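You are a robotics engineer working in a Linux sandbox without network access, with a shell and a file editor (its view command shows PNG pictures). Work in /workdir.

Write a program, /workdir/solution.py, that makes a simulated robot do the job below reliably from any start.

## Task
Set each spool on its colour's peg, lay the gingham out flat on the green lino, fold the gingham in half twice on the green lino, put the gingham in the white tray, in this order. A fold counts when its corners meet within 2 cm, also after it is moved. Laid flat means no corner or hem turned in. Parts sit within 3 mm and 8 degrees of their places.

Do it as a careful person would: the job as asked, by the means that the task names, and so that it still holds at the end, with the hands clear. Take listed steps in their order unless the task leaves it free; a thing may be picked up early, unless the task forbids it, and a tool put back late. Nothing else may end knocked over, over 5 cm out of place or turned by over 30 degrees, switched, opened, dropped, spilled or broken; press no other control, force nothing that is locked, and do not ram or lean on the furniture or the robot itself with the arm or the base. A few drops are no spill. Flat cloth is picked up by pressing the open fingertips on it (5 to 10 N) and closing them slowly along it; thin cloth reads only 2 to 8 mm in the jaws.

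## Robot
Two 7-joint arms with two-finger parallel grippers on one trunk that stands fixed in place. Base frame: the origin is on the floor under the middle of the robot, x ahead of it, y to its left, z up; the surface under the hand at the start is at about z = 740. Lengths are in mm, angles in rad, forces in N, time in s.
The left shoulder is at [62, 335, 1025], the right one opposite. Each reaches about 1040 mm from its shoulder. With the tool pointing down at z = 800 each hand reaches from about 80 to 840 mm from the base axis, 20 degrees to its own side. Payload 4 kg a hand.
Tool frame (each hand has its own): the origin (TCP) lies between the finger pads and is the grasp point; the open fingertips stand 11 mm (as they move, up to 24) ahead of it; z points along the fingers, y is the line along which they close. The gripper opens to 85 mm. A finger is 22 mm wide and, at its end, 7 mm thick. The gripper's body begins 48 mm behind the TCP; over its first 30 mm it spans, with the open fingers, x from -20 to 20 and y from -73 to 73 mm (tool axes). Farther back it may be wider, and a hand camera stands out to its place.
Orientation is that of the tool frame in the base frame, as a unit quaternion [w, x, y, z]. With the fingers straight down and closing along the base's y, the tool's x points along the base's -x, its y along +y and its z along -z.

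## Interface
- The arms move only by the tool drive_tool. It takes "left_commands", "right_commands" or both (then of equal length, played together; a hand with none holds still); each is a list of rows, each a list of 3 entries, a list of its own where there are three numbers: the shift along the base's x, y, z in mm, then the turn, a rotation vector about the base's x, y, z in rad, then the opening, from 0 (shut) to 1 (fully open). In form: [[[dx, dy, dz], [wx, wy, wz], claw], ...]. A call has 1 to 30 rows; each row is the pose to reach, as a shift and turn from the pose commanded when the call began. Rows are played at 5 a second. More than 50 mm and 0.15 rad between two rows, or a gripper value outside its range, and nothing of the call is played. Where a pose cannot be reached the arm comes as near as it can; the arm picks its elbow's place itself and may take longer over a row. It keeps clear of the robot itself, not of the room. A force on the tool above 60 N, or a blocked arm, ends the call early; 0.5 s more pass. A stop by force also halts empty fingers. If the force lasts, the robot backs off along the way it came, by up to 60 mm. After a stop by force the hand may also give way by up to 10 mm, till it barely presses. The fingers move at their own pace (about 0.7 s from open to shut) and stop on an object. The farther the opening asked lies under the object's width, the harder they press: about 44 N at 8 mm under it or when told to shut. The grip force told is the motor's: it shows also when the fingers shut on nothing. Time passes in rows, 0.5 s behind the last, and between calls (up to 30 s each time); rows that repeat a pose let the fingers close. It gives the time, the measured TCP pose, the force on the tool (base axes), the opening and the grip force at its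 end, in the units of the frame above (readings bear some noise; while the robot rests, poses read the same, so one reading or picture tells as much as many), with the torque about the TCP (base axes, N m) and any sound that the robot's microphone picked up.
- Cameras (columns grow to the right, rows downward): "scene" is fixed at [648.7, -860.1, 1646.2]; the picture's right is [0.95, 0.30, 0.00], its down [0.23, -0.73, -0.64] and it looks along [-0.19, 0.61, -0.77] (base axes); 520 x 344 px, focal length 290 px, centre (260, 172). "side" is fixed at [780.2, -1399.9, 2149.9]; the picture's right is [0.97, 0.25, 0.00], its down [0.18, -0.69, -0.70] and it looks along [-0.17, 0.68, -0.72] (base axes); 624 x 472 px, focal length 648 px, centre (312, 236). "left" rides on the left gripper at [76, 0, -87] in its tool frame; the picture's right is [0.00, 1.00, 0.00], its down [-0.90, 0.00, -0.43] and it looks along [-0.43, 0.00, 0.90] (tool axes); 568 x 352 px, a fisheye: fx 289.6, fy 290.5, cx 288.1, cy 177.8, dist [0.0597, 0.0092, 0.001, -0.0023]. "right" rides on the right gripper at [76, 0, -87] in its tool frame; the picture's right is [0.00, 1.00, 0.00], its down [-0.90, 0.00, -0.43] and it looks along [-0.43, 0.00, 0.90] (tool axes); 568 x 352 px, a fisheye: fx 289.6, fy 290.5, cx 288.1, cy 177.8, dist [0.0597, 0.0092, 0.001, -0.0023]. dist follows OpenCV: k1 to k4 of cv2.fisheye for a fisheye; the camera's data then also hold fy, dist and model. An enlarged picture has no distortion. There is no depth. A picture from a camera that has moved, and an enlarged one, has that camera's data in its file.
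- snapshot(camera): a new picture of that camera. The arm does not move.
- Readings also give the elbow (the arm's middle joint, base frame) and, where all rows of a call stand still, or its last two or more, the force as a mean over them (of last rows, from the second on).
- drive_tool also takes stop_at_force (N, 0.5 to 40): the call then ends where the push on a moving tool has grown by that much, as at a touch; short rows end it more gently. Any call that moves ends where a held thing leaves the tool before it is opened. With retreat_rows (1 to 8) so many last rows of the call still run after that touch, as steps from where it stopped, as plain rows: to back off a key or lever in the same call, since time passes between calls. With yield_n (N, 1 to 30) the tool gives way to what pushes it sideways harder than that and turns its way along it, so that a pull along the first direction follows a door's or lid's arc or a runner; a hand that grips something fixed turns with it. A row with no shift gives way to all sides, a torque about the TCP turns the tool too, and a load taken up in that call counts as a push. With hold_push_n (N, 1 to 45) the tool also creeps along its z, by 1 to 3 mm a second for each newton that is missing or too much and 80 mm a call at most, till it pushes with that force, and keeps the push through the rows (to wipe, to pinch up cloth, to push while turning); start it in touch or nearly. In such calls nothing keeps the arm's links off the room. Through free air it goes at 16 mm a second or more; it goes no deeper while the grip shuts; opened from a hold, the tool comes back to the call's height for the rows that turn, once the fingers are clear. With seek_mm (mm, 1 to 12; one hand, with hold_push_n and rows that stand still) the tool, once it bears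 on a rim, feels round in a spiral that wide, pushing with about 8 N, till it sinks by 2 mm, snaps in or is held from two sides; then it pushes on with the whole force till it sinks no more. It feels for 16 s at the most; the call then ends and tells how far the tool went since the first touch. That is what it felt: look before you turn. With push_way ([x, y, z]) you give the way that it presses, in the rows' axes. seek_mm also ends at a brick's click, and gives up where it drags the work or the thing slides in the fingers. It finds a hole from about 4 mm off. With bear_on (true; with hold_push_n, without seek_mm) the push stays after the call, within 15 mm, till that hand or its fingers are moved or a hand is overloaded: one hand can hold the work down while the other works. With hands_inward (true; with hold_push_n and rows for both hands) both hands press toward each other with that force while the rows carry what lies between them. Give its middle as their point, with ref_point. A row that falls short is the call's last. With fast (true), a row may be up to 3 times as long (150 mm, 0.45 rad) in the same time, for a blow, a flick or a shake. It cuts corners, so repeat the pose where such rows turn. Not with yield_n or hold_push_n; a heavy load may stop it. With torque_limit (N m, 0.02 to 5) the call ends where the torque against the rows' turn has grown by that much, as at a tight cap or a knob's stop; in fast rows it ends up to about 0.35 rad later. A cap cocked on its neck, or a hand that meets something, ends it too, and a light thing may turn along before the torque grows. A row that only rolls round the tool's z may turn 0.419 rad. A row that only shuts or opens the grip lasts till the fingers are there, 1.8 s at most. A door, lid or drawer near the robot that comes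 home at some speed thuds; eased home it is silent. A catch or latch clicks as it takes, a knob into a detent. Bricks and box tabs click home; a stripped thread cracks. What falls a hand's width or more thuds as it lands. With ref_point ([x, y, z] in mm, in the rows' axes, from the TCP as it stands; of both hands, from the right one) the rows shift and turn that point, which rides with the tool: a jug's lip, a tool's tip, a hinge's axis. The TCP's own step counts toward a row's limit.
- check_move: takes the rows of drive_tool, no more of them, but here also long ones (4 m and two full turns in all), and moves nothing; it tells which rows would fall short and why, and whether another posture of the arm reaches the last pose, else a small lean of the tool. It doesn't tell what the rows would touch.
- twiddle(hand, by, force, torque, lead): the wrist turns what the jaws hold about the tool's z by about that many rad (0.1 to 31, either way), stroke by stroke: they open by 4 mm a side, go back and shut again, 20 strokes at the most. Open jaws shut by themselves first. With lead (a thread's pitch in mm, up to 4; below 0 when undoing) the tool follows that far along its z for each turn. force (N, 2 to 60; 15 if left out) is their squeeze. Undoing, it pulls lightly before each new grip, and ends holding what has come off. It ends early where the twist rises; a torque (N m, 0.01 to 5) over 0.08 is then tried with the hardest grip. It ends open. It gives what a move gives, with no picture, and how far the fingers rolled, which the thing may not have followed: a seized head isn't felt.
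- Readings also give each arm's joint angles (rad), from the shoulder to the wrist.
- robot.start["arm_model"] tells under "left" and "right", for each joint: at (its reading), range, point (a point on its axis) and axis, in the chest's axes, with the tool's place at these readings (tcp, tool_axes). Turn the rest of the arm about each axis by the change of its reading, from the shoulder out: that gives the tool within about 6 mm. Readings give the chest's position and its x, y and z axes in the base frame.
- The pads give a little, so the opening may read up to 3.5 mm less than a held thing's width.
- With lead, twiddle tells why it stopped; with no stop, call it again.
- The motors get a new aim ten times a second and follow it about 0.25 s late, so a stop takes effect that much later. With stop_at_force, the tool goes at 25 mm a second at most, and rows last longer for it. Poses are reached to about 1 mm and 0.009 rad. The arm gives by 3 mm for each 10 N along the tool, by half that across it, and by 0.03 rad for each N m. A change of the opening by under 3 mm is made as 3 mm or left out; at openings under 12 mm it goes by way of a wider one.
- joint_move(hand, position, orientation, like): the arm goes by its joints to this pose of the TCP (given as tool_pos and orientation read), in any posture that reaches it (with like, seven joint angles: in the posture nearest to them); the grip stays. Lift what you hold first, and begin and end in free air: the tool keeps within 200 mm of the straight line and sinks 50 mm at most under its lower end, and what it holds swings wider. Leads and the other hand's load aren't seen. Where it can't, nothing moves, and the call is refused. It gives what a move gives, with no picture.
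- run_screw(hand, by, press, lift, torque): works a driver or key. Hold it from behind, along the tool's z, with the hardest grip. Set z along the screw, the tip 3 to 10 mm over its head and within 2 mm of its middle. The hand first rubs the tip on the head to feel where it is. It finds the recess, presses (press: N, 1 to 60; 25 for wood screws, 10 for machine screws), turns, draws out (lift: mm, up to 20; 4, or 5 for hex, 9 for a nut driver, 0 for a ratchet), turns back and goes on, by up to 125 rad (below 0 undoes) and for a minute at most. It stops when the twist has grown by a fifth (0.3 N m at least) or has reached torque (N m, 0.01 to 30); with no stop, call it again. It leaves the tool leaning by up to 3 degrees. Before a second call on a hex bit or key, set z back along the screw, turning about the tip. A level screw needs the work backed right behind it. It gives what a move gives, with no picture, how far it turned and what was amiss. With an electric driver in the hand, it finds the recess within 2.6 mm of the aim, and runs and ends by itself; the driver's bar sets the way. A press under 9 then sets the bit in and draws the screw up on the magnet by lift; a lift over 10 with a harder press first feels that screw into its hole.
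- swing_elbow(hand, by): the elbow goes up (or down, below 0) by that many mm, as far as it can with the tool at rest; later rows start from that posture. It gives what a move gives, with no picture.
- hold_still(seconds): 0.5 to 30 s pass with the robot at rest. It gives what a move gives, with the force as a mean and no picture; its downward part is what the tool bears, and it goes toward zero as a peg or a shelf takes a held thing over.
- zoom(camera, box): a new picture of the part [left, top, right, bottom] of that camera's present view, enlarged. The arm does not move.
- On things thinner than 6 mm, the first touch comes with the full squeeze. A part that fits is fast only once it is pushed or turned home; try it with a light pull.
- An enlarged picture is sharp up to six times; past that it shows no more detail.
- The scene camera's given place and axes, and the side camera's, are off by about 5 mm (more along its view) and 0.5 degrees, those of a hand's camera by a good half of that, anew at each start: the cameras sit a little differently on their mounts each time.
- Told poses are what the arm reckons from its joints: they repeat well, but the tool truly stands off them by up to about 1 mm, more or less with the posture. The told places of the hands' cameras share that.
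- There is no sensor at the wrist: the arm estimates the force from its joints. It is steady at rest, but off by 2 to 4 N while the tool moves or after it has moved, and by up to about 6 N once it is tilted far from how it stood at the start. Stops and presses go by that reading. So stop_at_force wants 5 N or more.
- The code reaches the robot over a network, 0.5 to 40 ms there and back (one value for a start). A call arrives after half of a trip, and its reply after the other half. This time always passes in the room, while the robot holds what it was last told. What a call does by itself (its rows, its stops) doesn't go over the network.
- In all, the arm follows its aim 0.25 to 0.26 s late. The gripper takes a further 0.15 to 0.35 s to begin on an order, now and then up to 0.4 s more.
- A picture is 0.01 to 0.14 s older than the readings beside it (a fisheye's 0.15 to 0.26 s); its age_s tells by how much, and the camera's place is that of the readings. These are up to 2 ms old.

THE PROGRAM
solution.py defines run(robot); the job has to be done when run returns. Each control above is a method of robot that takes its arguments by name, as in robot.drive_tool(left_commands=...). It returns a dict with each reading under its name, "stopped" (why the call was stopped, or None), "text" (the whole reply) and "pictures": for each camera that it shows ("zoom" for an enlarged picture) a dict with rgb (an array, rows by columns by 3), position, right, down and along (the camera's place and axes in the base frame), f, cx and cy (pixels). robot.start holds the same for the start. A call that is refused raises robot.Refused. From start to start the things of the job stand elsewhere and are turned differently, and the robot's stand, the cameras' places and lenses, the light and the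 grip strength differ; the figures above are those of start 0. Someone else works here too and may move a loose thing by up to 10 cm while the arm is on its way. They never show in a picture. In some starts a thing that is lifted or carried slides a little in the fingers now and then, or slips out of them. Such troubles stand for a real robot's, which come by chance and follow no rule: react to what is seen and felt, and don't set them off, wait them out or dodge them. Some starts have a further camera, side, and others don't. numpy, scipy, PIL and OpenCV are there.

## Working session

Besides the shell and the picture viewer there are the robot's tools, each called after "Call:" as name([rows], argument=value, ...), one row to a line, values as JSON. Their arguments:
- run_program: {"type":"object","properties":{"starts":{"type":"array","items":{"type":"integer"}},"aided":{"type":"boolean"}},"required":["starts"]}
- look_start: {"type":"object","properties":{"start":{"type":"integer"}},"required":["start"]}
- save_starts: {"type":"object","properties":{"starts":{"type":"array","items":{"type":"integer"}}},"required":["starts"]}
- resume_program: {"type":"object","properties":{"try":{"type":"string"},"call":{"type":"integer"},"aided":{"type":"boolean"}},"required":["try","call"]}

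Start 0 reads:
clock: 0.0
left_tool_pos: [537.3, 365.2, 1025.2]
left_orientation: [0.001, -0.001, 1.0, 0.0]
left_force: [0.0, 0.0, 0.0]
left_moment: [0.0, 0.0, 0.0]
left_gripper_width: 85.2
left_finger_force: 0.1
left_joint angles: [0.442, 0.504, 0.848, 1.405, -0.377, 1.398, -2.735]
left_elbow: [250.9, 248.0, 1391.1]
right_tool_pos: [455.4, -65.4, 1092.4]
right_orientation: [0.0, 0.0, 1.0, 0.001]
right_force: [0.0, 0.0, 0.0]
right_moment: [0.0, 0.0, 0.0]
right_gripper_width: 85.2
right_finger_force: 0.1
right_joint angles: [0.408, 0.412, -0.293, 1.208, 0.115, 1.538, 2.459]
right_elbow: [215.1, -269.0, 1411.0]
chest position: [0.0, 0.1, 1024.7]
chest axes: [[1.0, 0.0004, 0.0], [-0.0004, 1.0, 0.0], [0.0, 0.0, 1.0]]
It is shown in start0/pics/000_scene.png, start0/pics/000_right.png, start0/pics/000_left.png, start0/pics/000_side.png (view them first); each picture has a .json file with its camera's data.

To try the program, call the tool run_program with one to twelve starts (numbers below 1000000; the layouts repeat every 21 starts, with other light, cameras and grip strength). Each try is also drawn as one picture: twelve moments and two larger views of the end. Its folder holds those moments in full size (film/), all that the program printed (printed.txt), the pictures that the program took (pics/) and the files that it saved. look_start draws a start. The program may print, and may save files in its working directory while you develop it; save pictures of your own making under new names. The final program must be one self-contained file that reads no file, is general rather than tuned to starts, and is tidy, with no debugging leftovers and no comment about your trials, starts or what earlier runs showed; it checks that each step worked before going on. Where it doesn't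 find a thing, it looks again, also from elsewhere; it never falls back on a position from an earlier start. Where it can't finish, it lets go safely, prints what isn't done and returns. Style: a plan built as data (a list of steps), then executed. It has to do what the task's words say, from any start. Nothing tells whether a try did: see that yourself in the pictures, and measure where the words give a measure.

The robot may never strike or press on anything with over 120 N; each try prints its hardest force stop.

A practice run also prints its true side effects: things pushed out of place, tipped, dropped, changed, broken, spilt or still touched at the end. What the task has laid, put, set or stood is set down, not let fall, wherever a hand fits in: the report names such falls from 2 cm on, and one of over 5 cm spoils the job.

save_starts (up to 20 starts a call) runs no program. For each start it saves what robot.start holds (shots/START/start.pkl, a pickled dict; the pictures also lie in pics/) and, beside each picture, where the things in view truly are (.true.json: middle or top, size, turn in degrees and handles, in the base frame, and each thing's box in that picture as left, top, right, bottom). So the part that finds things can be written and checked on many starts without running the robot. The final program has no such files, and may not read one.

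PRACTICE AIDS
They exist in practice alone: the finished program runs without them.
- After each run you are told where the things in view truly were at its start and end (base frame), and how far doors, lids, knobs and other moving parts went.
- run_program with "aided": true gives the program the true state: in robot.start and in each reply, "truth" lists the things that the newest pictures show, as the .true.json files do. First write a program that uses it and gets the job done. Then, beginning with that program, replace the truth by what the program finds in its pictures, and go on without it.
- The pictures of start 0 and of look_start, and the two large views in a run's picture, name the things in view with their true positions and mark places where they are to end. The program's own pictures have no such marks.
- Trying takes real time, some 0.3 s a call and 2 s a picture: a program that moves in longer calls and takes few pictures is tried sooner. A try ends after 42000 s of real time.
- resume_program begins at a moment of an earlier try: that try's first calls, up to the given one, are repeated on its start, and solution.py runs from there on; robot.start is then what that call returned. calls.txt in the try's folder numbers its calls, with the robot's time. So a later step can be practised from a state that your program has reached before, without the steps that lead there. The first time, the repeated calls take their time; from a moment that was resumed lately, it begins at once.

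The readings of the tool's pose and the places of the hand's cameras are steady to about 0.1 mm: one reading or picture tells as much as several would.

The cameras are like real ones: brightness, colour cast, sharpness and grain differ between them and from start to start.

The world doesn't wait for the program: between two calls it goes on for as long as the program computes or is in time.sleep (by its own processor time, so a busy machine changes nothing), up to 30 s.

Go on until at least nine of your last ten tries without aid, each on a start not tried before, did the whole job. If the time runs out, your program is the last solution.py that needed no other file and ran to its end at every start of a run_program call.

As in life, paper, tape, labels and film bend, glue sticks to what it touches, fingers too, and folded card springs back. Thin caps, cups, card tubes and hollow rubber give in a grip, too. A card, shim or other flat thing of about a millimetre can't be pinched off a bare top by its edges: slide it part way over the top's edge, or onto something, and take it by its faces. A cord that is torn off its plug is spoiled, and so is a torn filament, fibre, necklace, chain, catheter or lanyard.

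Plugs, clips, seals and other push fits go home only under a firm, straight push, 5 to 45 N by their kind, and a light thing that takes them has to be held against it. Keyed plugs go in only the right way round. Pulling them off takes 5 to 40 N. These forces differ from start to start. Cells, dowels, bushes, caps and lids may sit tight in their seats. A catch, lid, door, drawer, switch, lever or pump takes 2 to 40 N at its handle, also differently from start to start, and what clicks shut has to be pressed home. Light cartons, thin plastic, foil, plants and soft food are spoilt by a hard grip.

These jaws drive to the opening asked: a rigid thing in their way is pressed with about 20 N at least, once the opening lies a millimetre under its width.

```bash
cd /workdir && ls -laR . | head -50 && cat start0/pics/*.json && nproc && free -g && python3 -c "import cv2, scipy, numpy; print(cv2.__version__, scipy.__version__, numpy.__version__)"
```

```text
.:
total 16
drwxr-xr-x  4 agent agent 4096 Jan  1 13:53 .
drwxr-xr-x 22 root  root  4096 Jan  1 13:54 ..
drwxr-xr-x  2 agent agent 4096 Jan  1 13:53 pics
drwxr-xr-x  3 agent agent 4096 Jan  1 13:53 start0

./pics:
total 8
drwxr-xr-x 2 agent agent 4096 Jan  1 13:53 .
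drwxr-xr-x 4 agent agent 4096 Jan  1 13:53 ..

./start0:
total 12
drwxr-xr-x 3 agent agent 4096 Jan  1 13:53 .
drwxr-xr-x 4 agent agent 4096 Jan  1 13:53 ..
drwxr-xr-x 2 agent agent 4096 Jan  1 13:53 pics

./start0/pics:
total 1344
drwxr-xr-x 2 agent agent   4096 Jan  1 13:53 .
drwxr-xr-x 3 agent agent   4096 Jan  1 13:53 ..
-rw-r--r-- 1 agent agent    268 Jan  1  1970 000_left.json
-rw-r--r-- 1 agent agent 325798 Jan  1  1970 000_left.png
-rw-r--r-- 1 agent agent    266 Jan  1  1970 000_right.json
-rw-r--r-- 1 agent agent 278590 Jan  1  1970 000_right.png
-rw-r--r-- 1 agent agent    195 Jan  1  1970 000_scene.json
-rw-r--r-- 1 agent agent 327804 Jan  1  1970 000_scene.png
-rw-r--r-- 1 agent agent    197 Jan  1  1970 000_side.json
-rw-r--r-- 1 agent agent 408643 Jan  1  1970 000_side.png
{"position": [460.9, 365.7, 1111.5], "right": [-0.0027, 1.0, 0.0002], "down": [0.9023, 0.0024, 0.4312], "along": [0.4311, 0.0014, -0.9023], "f": 289.6, "cx": 288.1, "cy": 177.8, "fy": 290.5, "dist": [0.0597, 0.0092, 0.001, -0.0023], "model": "fisheye", "age_s": 0.232}{"position": [379.0, -63.6, 1179.3], "right": [-0.0, 1.0, 0.0016], "down": [0.9025, -0.0007, 0.4306], "along": [0.4306, 0.0015, -0.9025], "f": 289.6, "cx": 288.1, "cy": 177.8, "fy": 290.5, "dist": [0.0597, 0.0092, 0.001, -0.0023], "model": "fisheye", "age_s": 0.229}{"position": [648.7, -860.1, 1646.2], "right": [0.9542, 0.2991, 0.0], "down": [0.2296, -0.7324, -0.641], "along": [-0.1917, 0.6116, -0.7675], "f": 289.9, "cx": 260.0, "cy": 172.0, "age_s": 0.093}{"position": [780.2, -1399.9, 2149.9], "right": [0.9684, 0.2495, 0.0], "down": [0.1787, -0.6937, -0.6978], "along": [-0.1741, 0.6757, -0.7163], "f": 648.4, "cx": 312.0, "cy": 236.0, "age_s": 0.111}2
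               total        used        free      shared  buff/cache   available
Mem:               3           0           3           0           0           3
Swap:              0           0           0
4.12.0 1.16.1 2.3.5
```

View /workdir/start0/pics/000_scene.png

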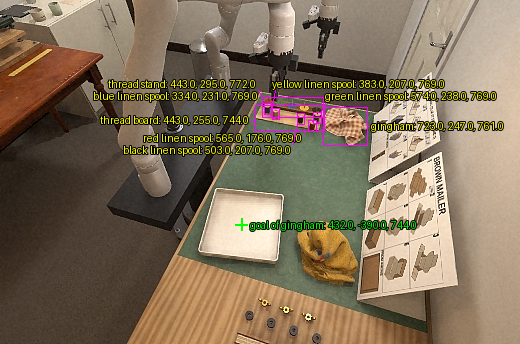

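View /workdir/start0/pics/000_side.png

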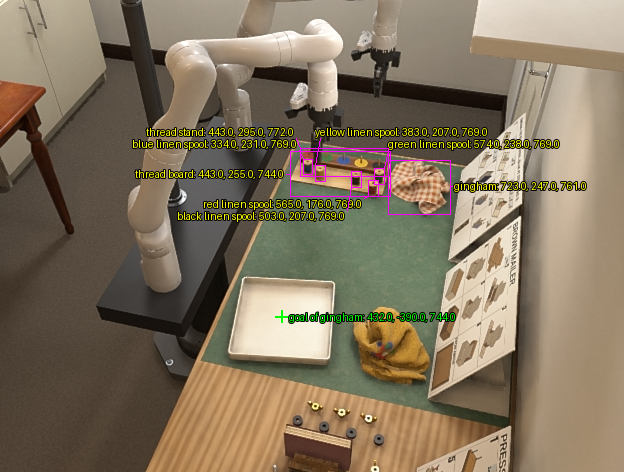

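View /workdir/start0/pics/000_left.png

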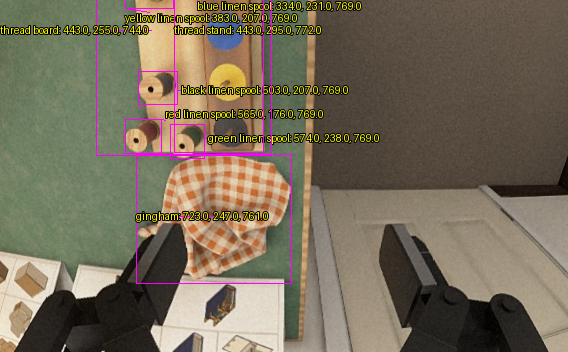

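View /workdir/start0/pics/000_right.png

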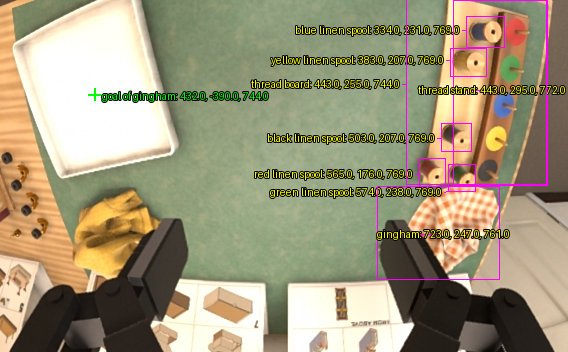

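Call:
save_starts(starts=[0,1,2,3,4,5,6,7,8,9,10,11,12,13,14,15,16,17,18,19])

```text
shots/0: start.pkl, pics/000_scene.true.json, pics/000_right.true.json, pics/000_left.true.json, pics/000_side.true.json
shots/1: start.pkl, pics/000_scene.true.json, pics/000_right.true.json, pics/000_left.true.json, pics/000_side.true.json
shots/2: start.pkl, pics/000_scene.true.json, pics/000_right.true.json, pics/000_left.true.json, pics/000_side.true.json
shots/3: start.pkl, pics/000_scene.true.json, pics/000_right.true.json, pics/000_left.true.json, pics/000_side.true.json
shots/4: start.pkl, pics/000_scene.true.json, pics/000_right.true.json, pics/000_left.true.json, pics/000_side.true.json
shots/5: start.pkl, pics/000_scene.true.json, pics/000_right.true.json, pics/000_left.true.json, pics/000_side.true.json
shots/6: start.pkl, pics/000_scene.true.json, pics/000_right.true.json, pics/000_left.true.json, pics/000_side.true.json
shots/7: start.pkl, pics/000_scene.true.json, pics/000_right.true.json, pics/000_left.true.json, pics/000_side.true.json
shots/8: start.pkl, pics/000_scene.true.json, pics/000_right.true.json, pics/000_left.true.json, pics/000_side.true.json
shots/9: start.pkl, pics/000_scene.true.json, pics/000_right.true.json, pics/000_left.true.json, pics/000_side.true.json
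shots/10: start.pkl, pics/000_scene.true.json, pics/000_right.true.json, pics/000_left.true.json, pics/000_side.true.json
shots/11: start.pkl, pics/000_scene.true.json, pics/000_right.true.json, pics/000_left.true.json, pics/000_side.true.json
shots/12: start.pkl, pics/000_scene.true.json, pics/000_right.true.json, pics/000_left.true.json, pics/000_side.true.json
shots/13: start.pkl, pics/000_scene.true.json, pics/000_right.true.json, pics/000_left.true.json, pics/000_side.true.json
shots/14: start.pkl, pics/000_scene.true.json, pics/000_right.true.json, pics/000_left.true.json, pics/000_side.true.json
shots/15: start.pkl, pics/000_scene.true.json, pics/000_right.true.json, pics/000_left.true.json, pics/000_side.true.json
shots/16: start.pkl, pics/000_scene.true.json, pics/000_right.true.json, pics/000_left.true.json, pics/000_side.true.json
shots/17: start.pkl, pics/000_scene.true.json, pics/000_right.true.json, pics/000_left.true.json, pics/000_side.true.json
shots/18: start.pkl, pics/000_scene.true.json, pics/000_right.true.json, pics/000_left.true.json, pics/000_side.true.json
shots/19: start.pkl, pics/000_scene.true.json, pics/000_right.true.json, pics/000_left.true.json, pics/000_side.true.json
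```

```bash
cd /workdir && ls -R shots/0 && cat shots/0/pics/000_scene.true.json && python3 -c "
import pickle
d=pickle.load(open('shots/0/start.pkl','rb'))
for k,v in d.items():
    if k=='pictures':
        for c,p in v.items(): print(c,{a:(b.shape if a=='rgb' else b) for a,b in p.items()})
    else: print(k,v)
"
```

```text
shots/0:
pics
start.pkl

shots/0/pics:
000_left.json
000_left.png
000_left.true.json
000_right.json
000_right.png
000_right.true.json
000_scene.json
000_scene.png
000_scene.true.json
000_side.json
000_side.png
000_side.true.json
{"time_s": 0.0, "things": [{"name": "red linen spool", "centre": [565.0, 176.0, 769.0], "size": [30.0, 30.0, 42.0], "yaw": 163.0, "tilt": 0, "foot_top_z": [748.0, 790.0], "box": [308, 120, 316, 131]}, {"name": "green linen spool", "centre": [574.0, 238.0, 769.0], "size": [30.0, 30.0, 42.0], "yaw": -177.0, "tilt": 0, "foot_top_z": [748.0, 790.0], "box": [313, 112, 321, 123]}, {"name": "blue linen spool", "centre": [334.0, 231.0, 769.0], "size": [30.0, 30.0, 42.0], "yaw": -153.0, "tilt": 0, "foot_top_z": [748.0, 790.0], "box": [264, 103, 271, 114]}, {"name": "yellow linen spool", "centre": [383.0, 207.0, 769.0], "size": [30.0, 30.0, 42.0], "yaw": -90.0, "tilt": 0, "foot_top_z": [748.0, 790.0], "box": [272, 108, 279, 119]}, {"name": "black linen spool", "centre": [503.0, 207.0, 769.0], "size": [30.0, 30.0, 42.0], "yaw": -90.0, "tilt": 0, "foot_top_z": [748.0, 790.0], "box": [297, 113, 304, 124]}, {"name": "gingham", "centre": [723.0, 247.0, 761.0], "corners": [[607.0, 245.0, 742.0], [740.0, 115.0, 752.0], [805.0, 255.0, 756.0], [651.0, 370.0, 746.0]], "top_z": 814.0, "own_corners": [[741.0, 226.0, 743.0], [740.0, 115.0, 752.0], [776.0, 162.0, 754.0], [647.0, 346.0, 741.0]], "lies_open": 0.26, "box": [323, 107, 367, 145]}, {"name":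 "green lino", "top": [540.0, -85.0, 740.0], "size": [950.0, 580.0], "yaw": -90.0}, {"name": "fabric tray", "top": [432.0, -390.0, 744.0], "size": [252.0, 252.0], "yaw": -80.0}, {"name": "thread stand", "centre": [443.0, 295.0, 772.0], "size": [56.0, 296.0, 48.0], "yaw": -90.0, "tilt": 0, "foot_top_z": [748.0, 796.0], "box": [262, 97, 323, 117]}, {"name": "thread board", "centre": [443.0, 255.0, 744.0], "size": [160.0, 310.0, 8.0], "yaw": -90.0, "tilt": 0, "foot_top_z": [740.0, 748.0], "box": [255, 105, 324, 131]}]}stopped None
text clock: 0.0
left_tool_pos: [537.3, 365.2, 1025.2]
left_orientation: [0.001, -0.001, 1.0, 0.0]
left_force: [0.0, 0.0, 0.0]
left_moment: [0.0, 0.0, 0.0]
left_gripper_width: 85.2
left_finger_force: 0.1
left_joint angles: [0.442, 0.504, 0.848, 1.405, -0.377, 1.398, -2.735]
left_elbow: [250.9, 248.0, 1391.1]
right_tool_pos: [455.4, -65.4, 1092.4]
right_orientation: [0.0, 0.0, 1.0, 0.001]
right_force: [0.0, 0.0, 0.0]
right_moment: [0.0, 0.0, 0.0]
right_gripper_width: 85.2
right_finger_force: 0.1
right_joint angles: [0.408, 0.412, -0.293, 1.208, 0.115, 1.538, 2.459]
right_elbow: [215.1, -269.0, 1411.0]
chest position: [0.0, 0.1, 1024.7]
chest axes: [[1.0, 0.0004, 0.0], [-0.0004, 1.0, 0.0], [0.0, 0.0, 1.0]]
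clock 0.0
left_tool_pos [537.3, 365.2, 1025.2]
left_orientation [0.001, -0.001, 1.0, 0.0]
left_force [0.0, 0.0, 0.0]
left_moment [0.0, 0.0, 0.0]
left_gripper_width 85.2
left_finger_force 0.1
left_joint angles [0.442, 0.504, 0.848, 1.405, -0.377, 1.398, -2.735]
left_elbow [250.9, 248.0, 1391.1]
right_tool_pos [455.4, -65.4, 1092.4]
right_orientation [0.0, 0.0, 1.0, 0.001]
right_force [0.0, 0.0, 0.0]
right_moment [0.0, 0.0, 0.0]
right_gripper_width 85.2
right_finger_force 0.1
right_joint angles [0.408, 0.412, -0.293, 1.208, 0.115, 1.538, 2.459]
right_elbow [215.1, -269.0, 1411.0]
chest position [0.0, 0.1, 1024.7]
chest axes [[1.0, 0.0004, 0.0], [-0.0004, 1.0, 0.0], [0.0, 0.0, 1.0]]
scene {'position': array([ 648.7, -860.1, 1646.2]), 'right': array([0.9542, 0.2991, 0.    ]), 'down': array([ 0.2296, -0.7324, -0.641 ]), 'along': array([-0.1917,  0.6116, -0.7675]), 'f': 289.9, 'cx': 260.0, 'cy': 172.0, 'age_s': 0.093, 'rgb': (344, 520, 3)}
right {'position': array([ 379. ,  -63.6, 1179.3]), 'right': array([-0.    ,  1.    ,  0.0016]), 'down': array([ 9.025e-01, -7.000e-04,  4.306e-01]), 'along': array([ 0.4306,  0.0015, -0.9025]), 'f': 289.6, 'cx': 288.1, 'cy': 177.8, 'fy': 290.5, 'dist': array([ 0.0597,  0.0092,  0.001 , -0.0023]), 'model': 'fisheye', 'age_s': 0.229, 'rgb': (352, 568, 3)}
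left {'position': array([ 460.9,  365.7, 1111.5]), 'right': array([-2.7e-03,  1.0e+00,  2.0e-04]), 'down': array([0.9023, 0.0024, 0.4312]), 'along': array([ 0.4311,  0.0014, -0.9023]), 'f': 289.6, 'cx': 288.1, 'cy': 177.8, 'fy': 290.5, 'dist': array([ 0.0597,  0.0092,  0.001 , -0.0023]), 'model': 'fisheye', 'age_s': 0.232, 'rgb': (352, 568, 3)}
side {'position': array([  780.2, -1399.9,  2149.9]), 'right': array([0.9684, 0.2495, 0.    ]), 'down': array([ 0.1787, -0.6937, -0.6978]), 'along': array([-0.1741,  0.6757, -0.7163]), 'f': 648.4, 'cx': 312.0, 'cy': 236.0, 'age_s': 0.111, 'rgb': (472, 624, 3)}
arm_model {'left': {'at': [0.44192, 0.50405, 0.8484, 1.40534, -0.37682, 1.39801, -2.73528], 'range': [[-3.05433, 3.05433], [-2.19911, 2.19911], [-3.05433, 3.05433], [0.03491, 2.53073], [-3.05433, 3.05433], [-2.04204, 2.04204], [-3.05433, 3.05433]], 'point': [[60.0, 330.0, -128.4], [62.3, 334.9, 0.0], [156.9, 297.2, 184.2], [250.7, 248.1, 366.1], [441.2, 323.9, 328.2], [537.1, 365.1, 310.1], [537.4, 365.0, 142.7]], 'axis': [[0.0, 0.0, -1.0], [0.4276, 0.9039, 0.0], [0.4366, -0.2066, 0.8756], [-0.311, 0.8786, 0.3624], [0.9046, 0.3906, -0.1708], [-0.3965, 0.918, -0.0002], [0.0012, 0.0003, -1.0]], 'slides': [False, False, False, False, False, False, False], 'tcp': [537.6, 365.1, 0.6], 'tool_axes': [[-1.0, -0.0015, -0.0012], [-0.0015, 1.0, 0.0003], [0.0012, 0.0003, -1.0]]}, 'right': {'at': [0.40771, 0.41155, -0.29269, 1.20707, 0.11502, 1.53729, 2.45969], 'range': [[-3.05433, 3.05433], [-2.19911, 2.19911], [-3.05433, 3.05433], [0.03491, 2.53073], [-3.05433, 3.05433], [-2.04204, 2.04204], [-3.05433, 3.05433]], 'point': [[60.0, -330.0, -128.4], [62.1, -334.9, 0.0], [141.9, -307.4, 192.8], [215.2, -269.1, 386.4], [373.1, -133.0, 380.4], [455.3, -66.2, 377.0], [455.3, -65.8, 209.6]], 'axis':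 [[0.0, 0.0, 1.0], [-0.3965, 0.918, 0.0], [-0.3673, -0.1586, -0.9165], [-0.6224, 0.7741, 0.1155], [-0.7766, -0.6292, 0.032], [-0.6295, 0.777, 0.0008], [-0.0007, -0.0016, 1.0]], 'slides': [False, False, False, False, False, False, False], 'tcp': [455.4, -65.6, 67.5], 'tool_axes': [[-1.0, 0.001, -0.0007], [0.001, 1.0, 0.0016], [0.0007, 0.0016, -1.0]]}}
```

Call:
save_starts(starts=[20,21,22,23,24,25,26,27,28,29,30,31,32,33,34,35,36,37,38,39])

```text
shots/20: start.pkl, pics/000_scene.true.json, pics/000_right.true.json, pics/000_left.true.json, pics/000_side.true.json
shots/21: start.pkl, pics/000_scene.true.json, pics/000_right.true.json, pics/000_left.true.json, pics/000_side.true.json
shots/22: start.pkl, pics/000_scene.true.json, pics/000_right.true.json, pics/000_left.true.json, pics/000_side.true.json
shots/23: start.pkl, pics/000_scene.true.json, pics/000_right.true.json, pics/000_left.true.json, pics/000_side.true.json
shots/24: start.pkl, pics/000_scene.true.json, pics/000_right.true.json, pics/000_left.true.json, pics/000_side.true.json
shots/25: start.pkl, pics/000_scene.true.json, pics/000_right.true.json, pics/000_left.true.json, pics/000_side.true.json
shots/26: start.pkl, pics/000_scene.true.json, pics/000_right.true.json, pics/000_left.true.json, pics/000_side.true.json
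shots/27: start.pkl, pics/000_scene.true.json, pics/000_right.true.json, pics/000_left.true.json, pics/000_side.true.json
shots/28: start.pkl, pics/000_scene.true.json, pics/000_right.true.json, pics/000_left.true.json, pics/000_side.true.json
shots/29: start.pkl, pics/000_scene.true.json, pics/000_right.true.json, pics/000_left.true.json, pics/000_side.true.json
shots/30: start.pkl, pics/000_scene.true.json, pics/000_right.true.json, pics/000_left.true.json, pics/000_side.true.json
shots/31: start.pkl, pics/000_scene.true.json, pics/000_right.true.json, pics/000_left.true.json, pics/000_side.true.json
shots/32: start.pkl, pics/000_scene.true.json, pics/000_right.true.json, pics/000_left.true.json, pics/000_side.true.json
shots/33: start.pkl, pics/000_scene.true.json, pics/000_right.true.json, pics/000_left.true.json, pics/000_side.true.json
shots/34: start.pkl, pics/000_scene.true.json, pics/000_right.true.json, pics/000_left.true.json, pics/000_side.true.json
shots/35: start.pkl, pics/000_scene.true.json, pics/000_right.true.json, pics/000_left.true.json, pics/000_side.true.json
shots/36: start.pkl, pics/000_scene.true.json, pics/000_right.true.json, pics/000_left.true.json, pics/000_side.true.json
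shots/37: start.pkl, pics/000_scene.true.json, pics/000_right.true.json, pics/000_left.true.json, pics/000_side.true.json
shots/38: start.pkl, pics/000_scene.true.json, pics/000_right.true.json, pics/000_left.true.json, pics/000_side.true.json
shots/39: start.pkl, pics/000_scene.true.json, pics/000_right.true.json, pics/000_left.true.json, pics/000_side.true.json
```

```bash
cd /workdir && cat > summ.py <<'E'
import pickle, json, glob, numpy as np, cv2
for s in range(40):
    d=pickle.load(open(f'shots/{s}/start.pkl','rb'))
    T={}
    for f in glob.glob(f'shots/{s}/pics/*.true.json'):
        for t in json.load(open(f))['things']: T[t['name']]=t
    print('==',s,[k for k in d if isinstance(d[k],dict) and 'rgb' in d[k]], d['left_tool_pos'], d['right_tool_pos'], d['chest position'], d['scene']['position'], d['left_orientation'],d['right_orientation'])
    if s<23:
      for n,t in T.items():
        print('   ',n,{k:v for k,v in t.items() if k in('centre','top','size','yaw','tilt','lies_open','top_z')})
E
python3 summ.py
```

```text
Traceback (most recent call last):
  File "/workdir/summ.py", line 7, in <module>
    print('==',s,[k for k in d if isinstance(d[k],dict) and 'rgb' in d[k]], d['left_tool_pos'], d['right_tool_pos'], d['chest position'], d['scene']['position'], d['left_orientation'],d['right_orientation'])
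                                                                                                                                          ~^^^^^^^^^
KeyError: 'scene'
```

```bash
cd /workdir && mkdir -p view && python3 -c "
import pickle,numpy as np,cv2
for part in range(2):
    ims=[]
    for s in range(part*12,part*12+12):
        d=pickle.load(open(f'shots/{s}/start.pkl','rb'))
        im=d['scene']['rgb'][:,:,::-1].copy()
        im=cv2.resize(im,(520,344))
        cv2.putText(im,str(s),(5,25),0,0.9,(0,255,255),2)
        ims.append(im)
    cv2.imwrite(f'view/scenes{part}.png',np.vstack([np.hstack(ims[i*3:i*3+3]) for i in range(4)]))
"
```

```text
Traceback (most recent call last):
  File "<string>", line 7, in <module>
    im=d['scene']['rgb'][:,:,::-1].copy()
       ~^^^^^^^^^
KeyError: 'scene'
```

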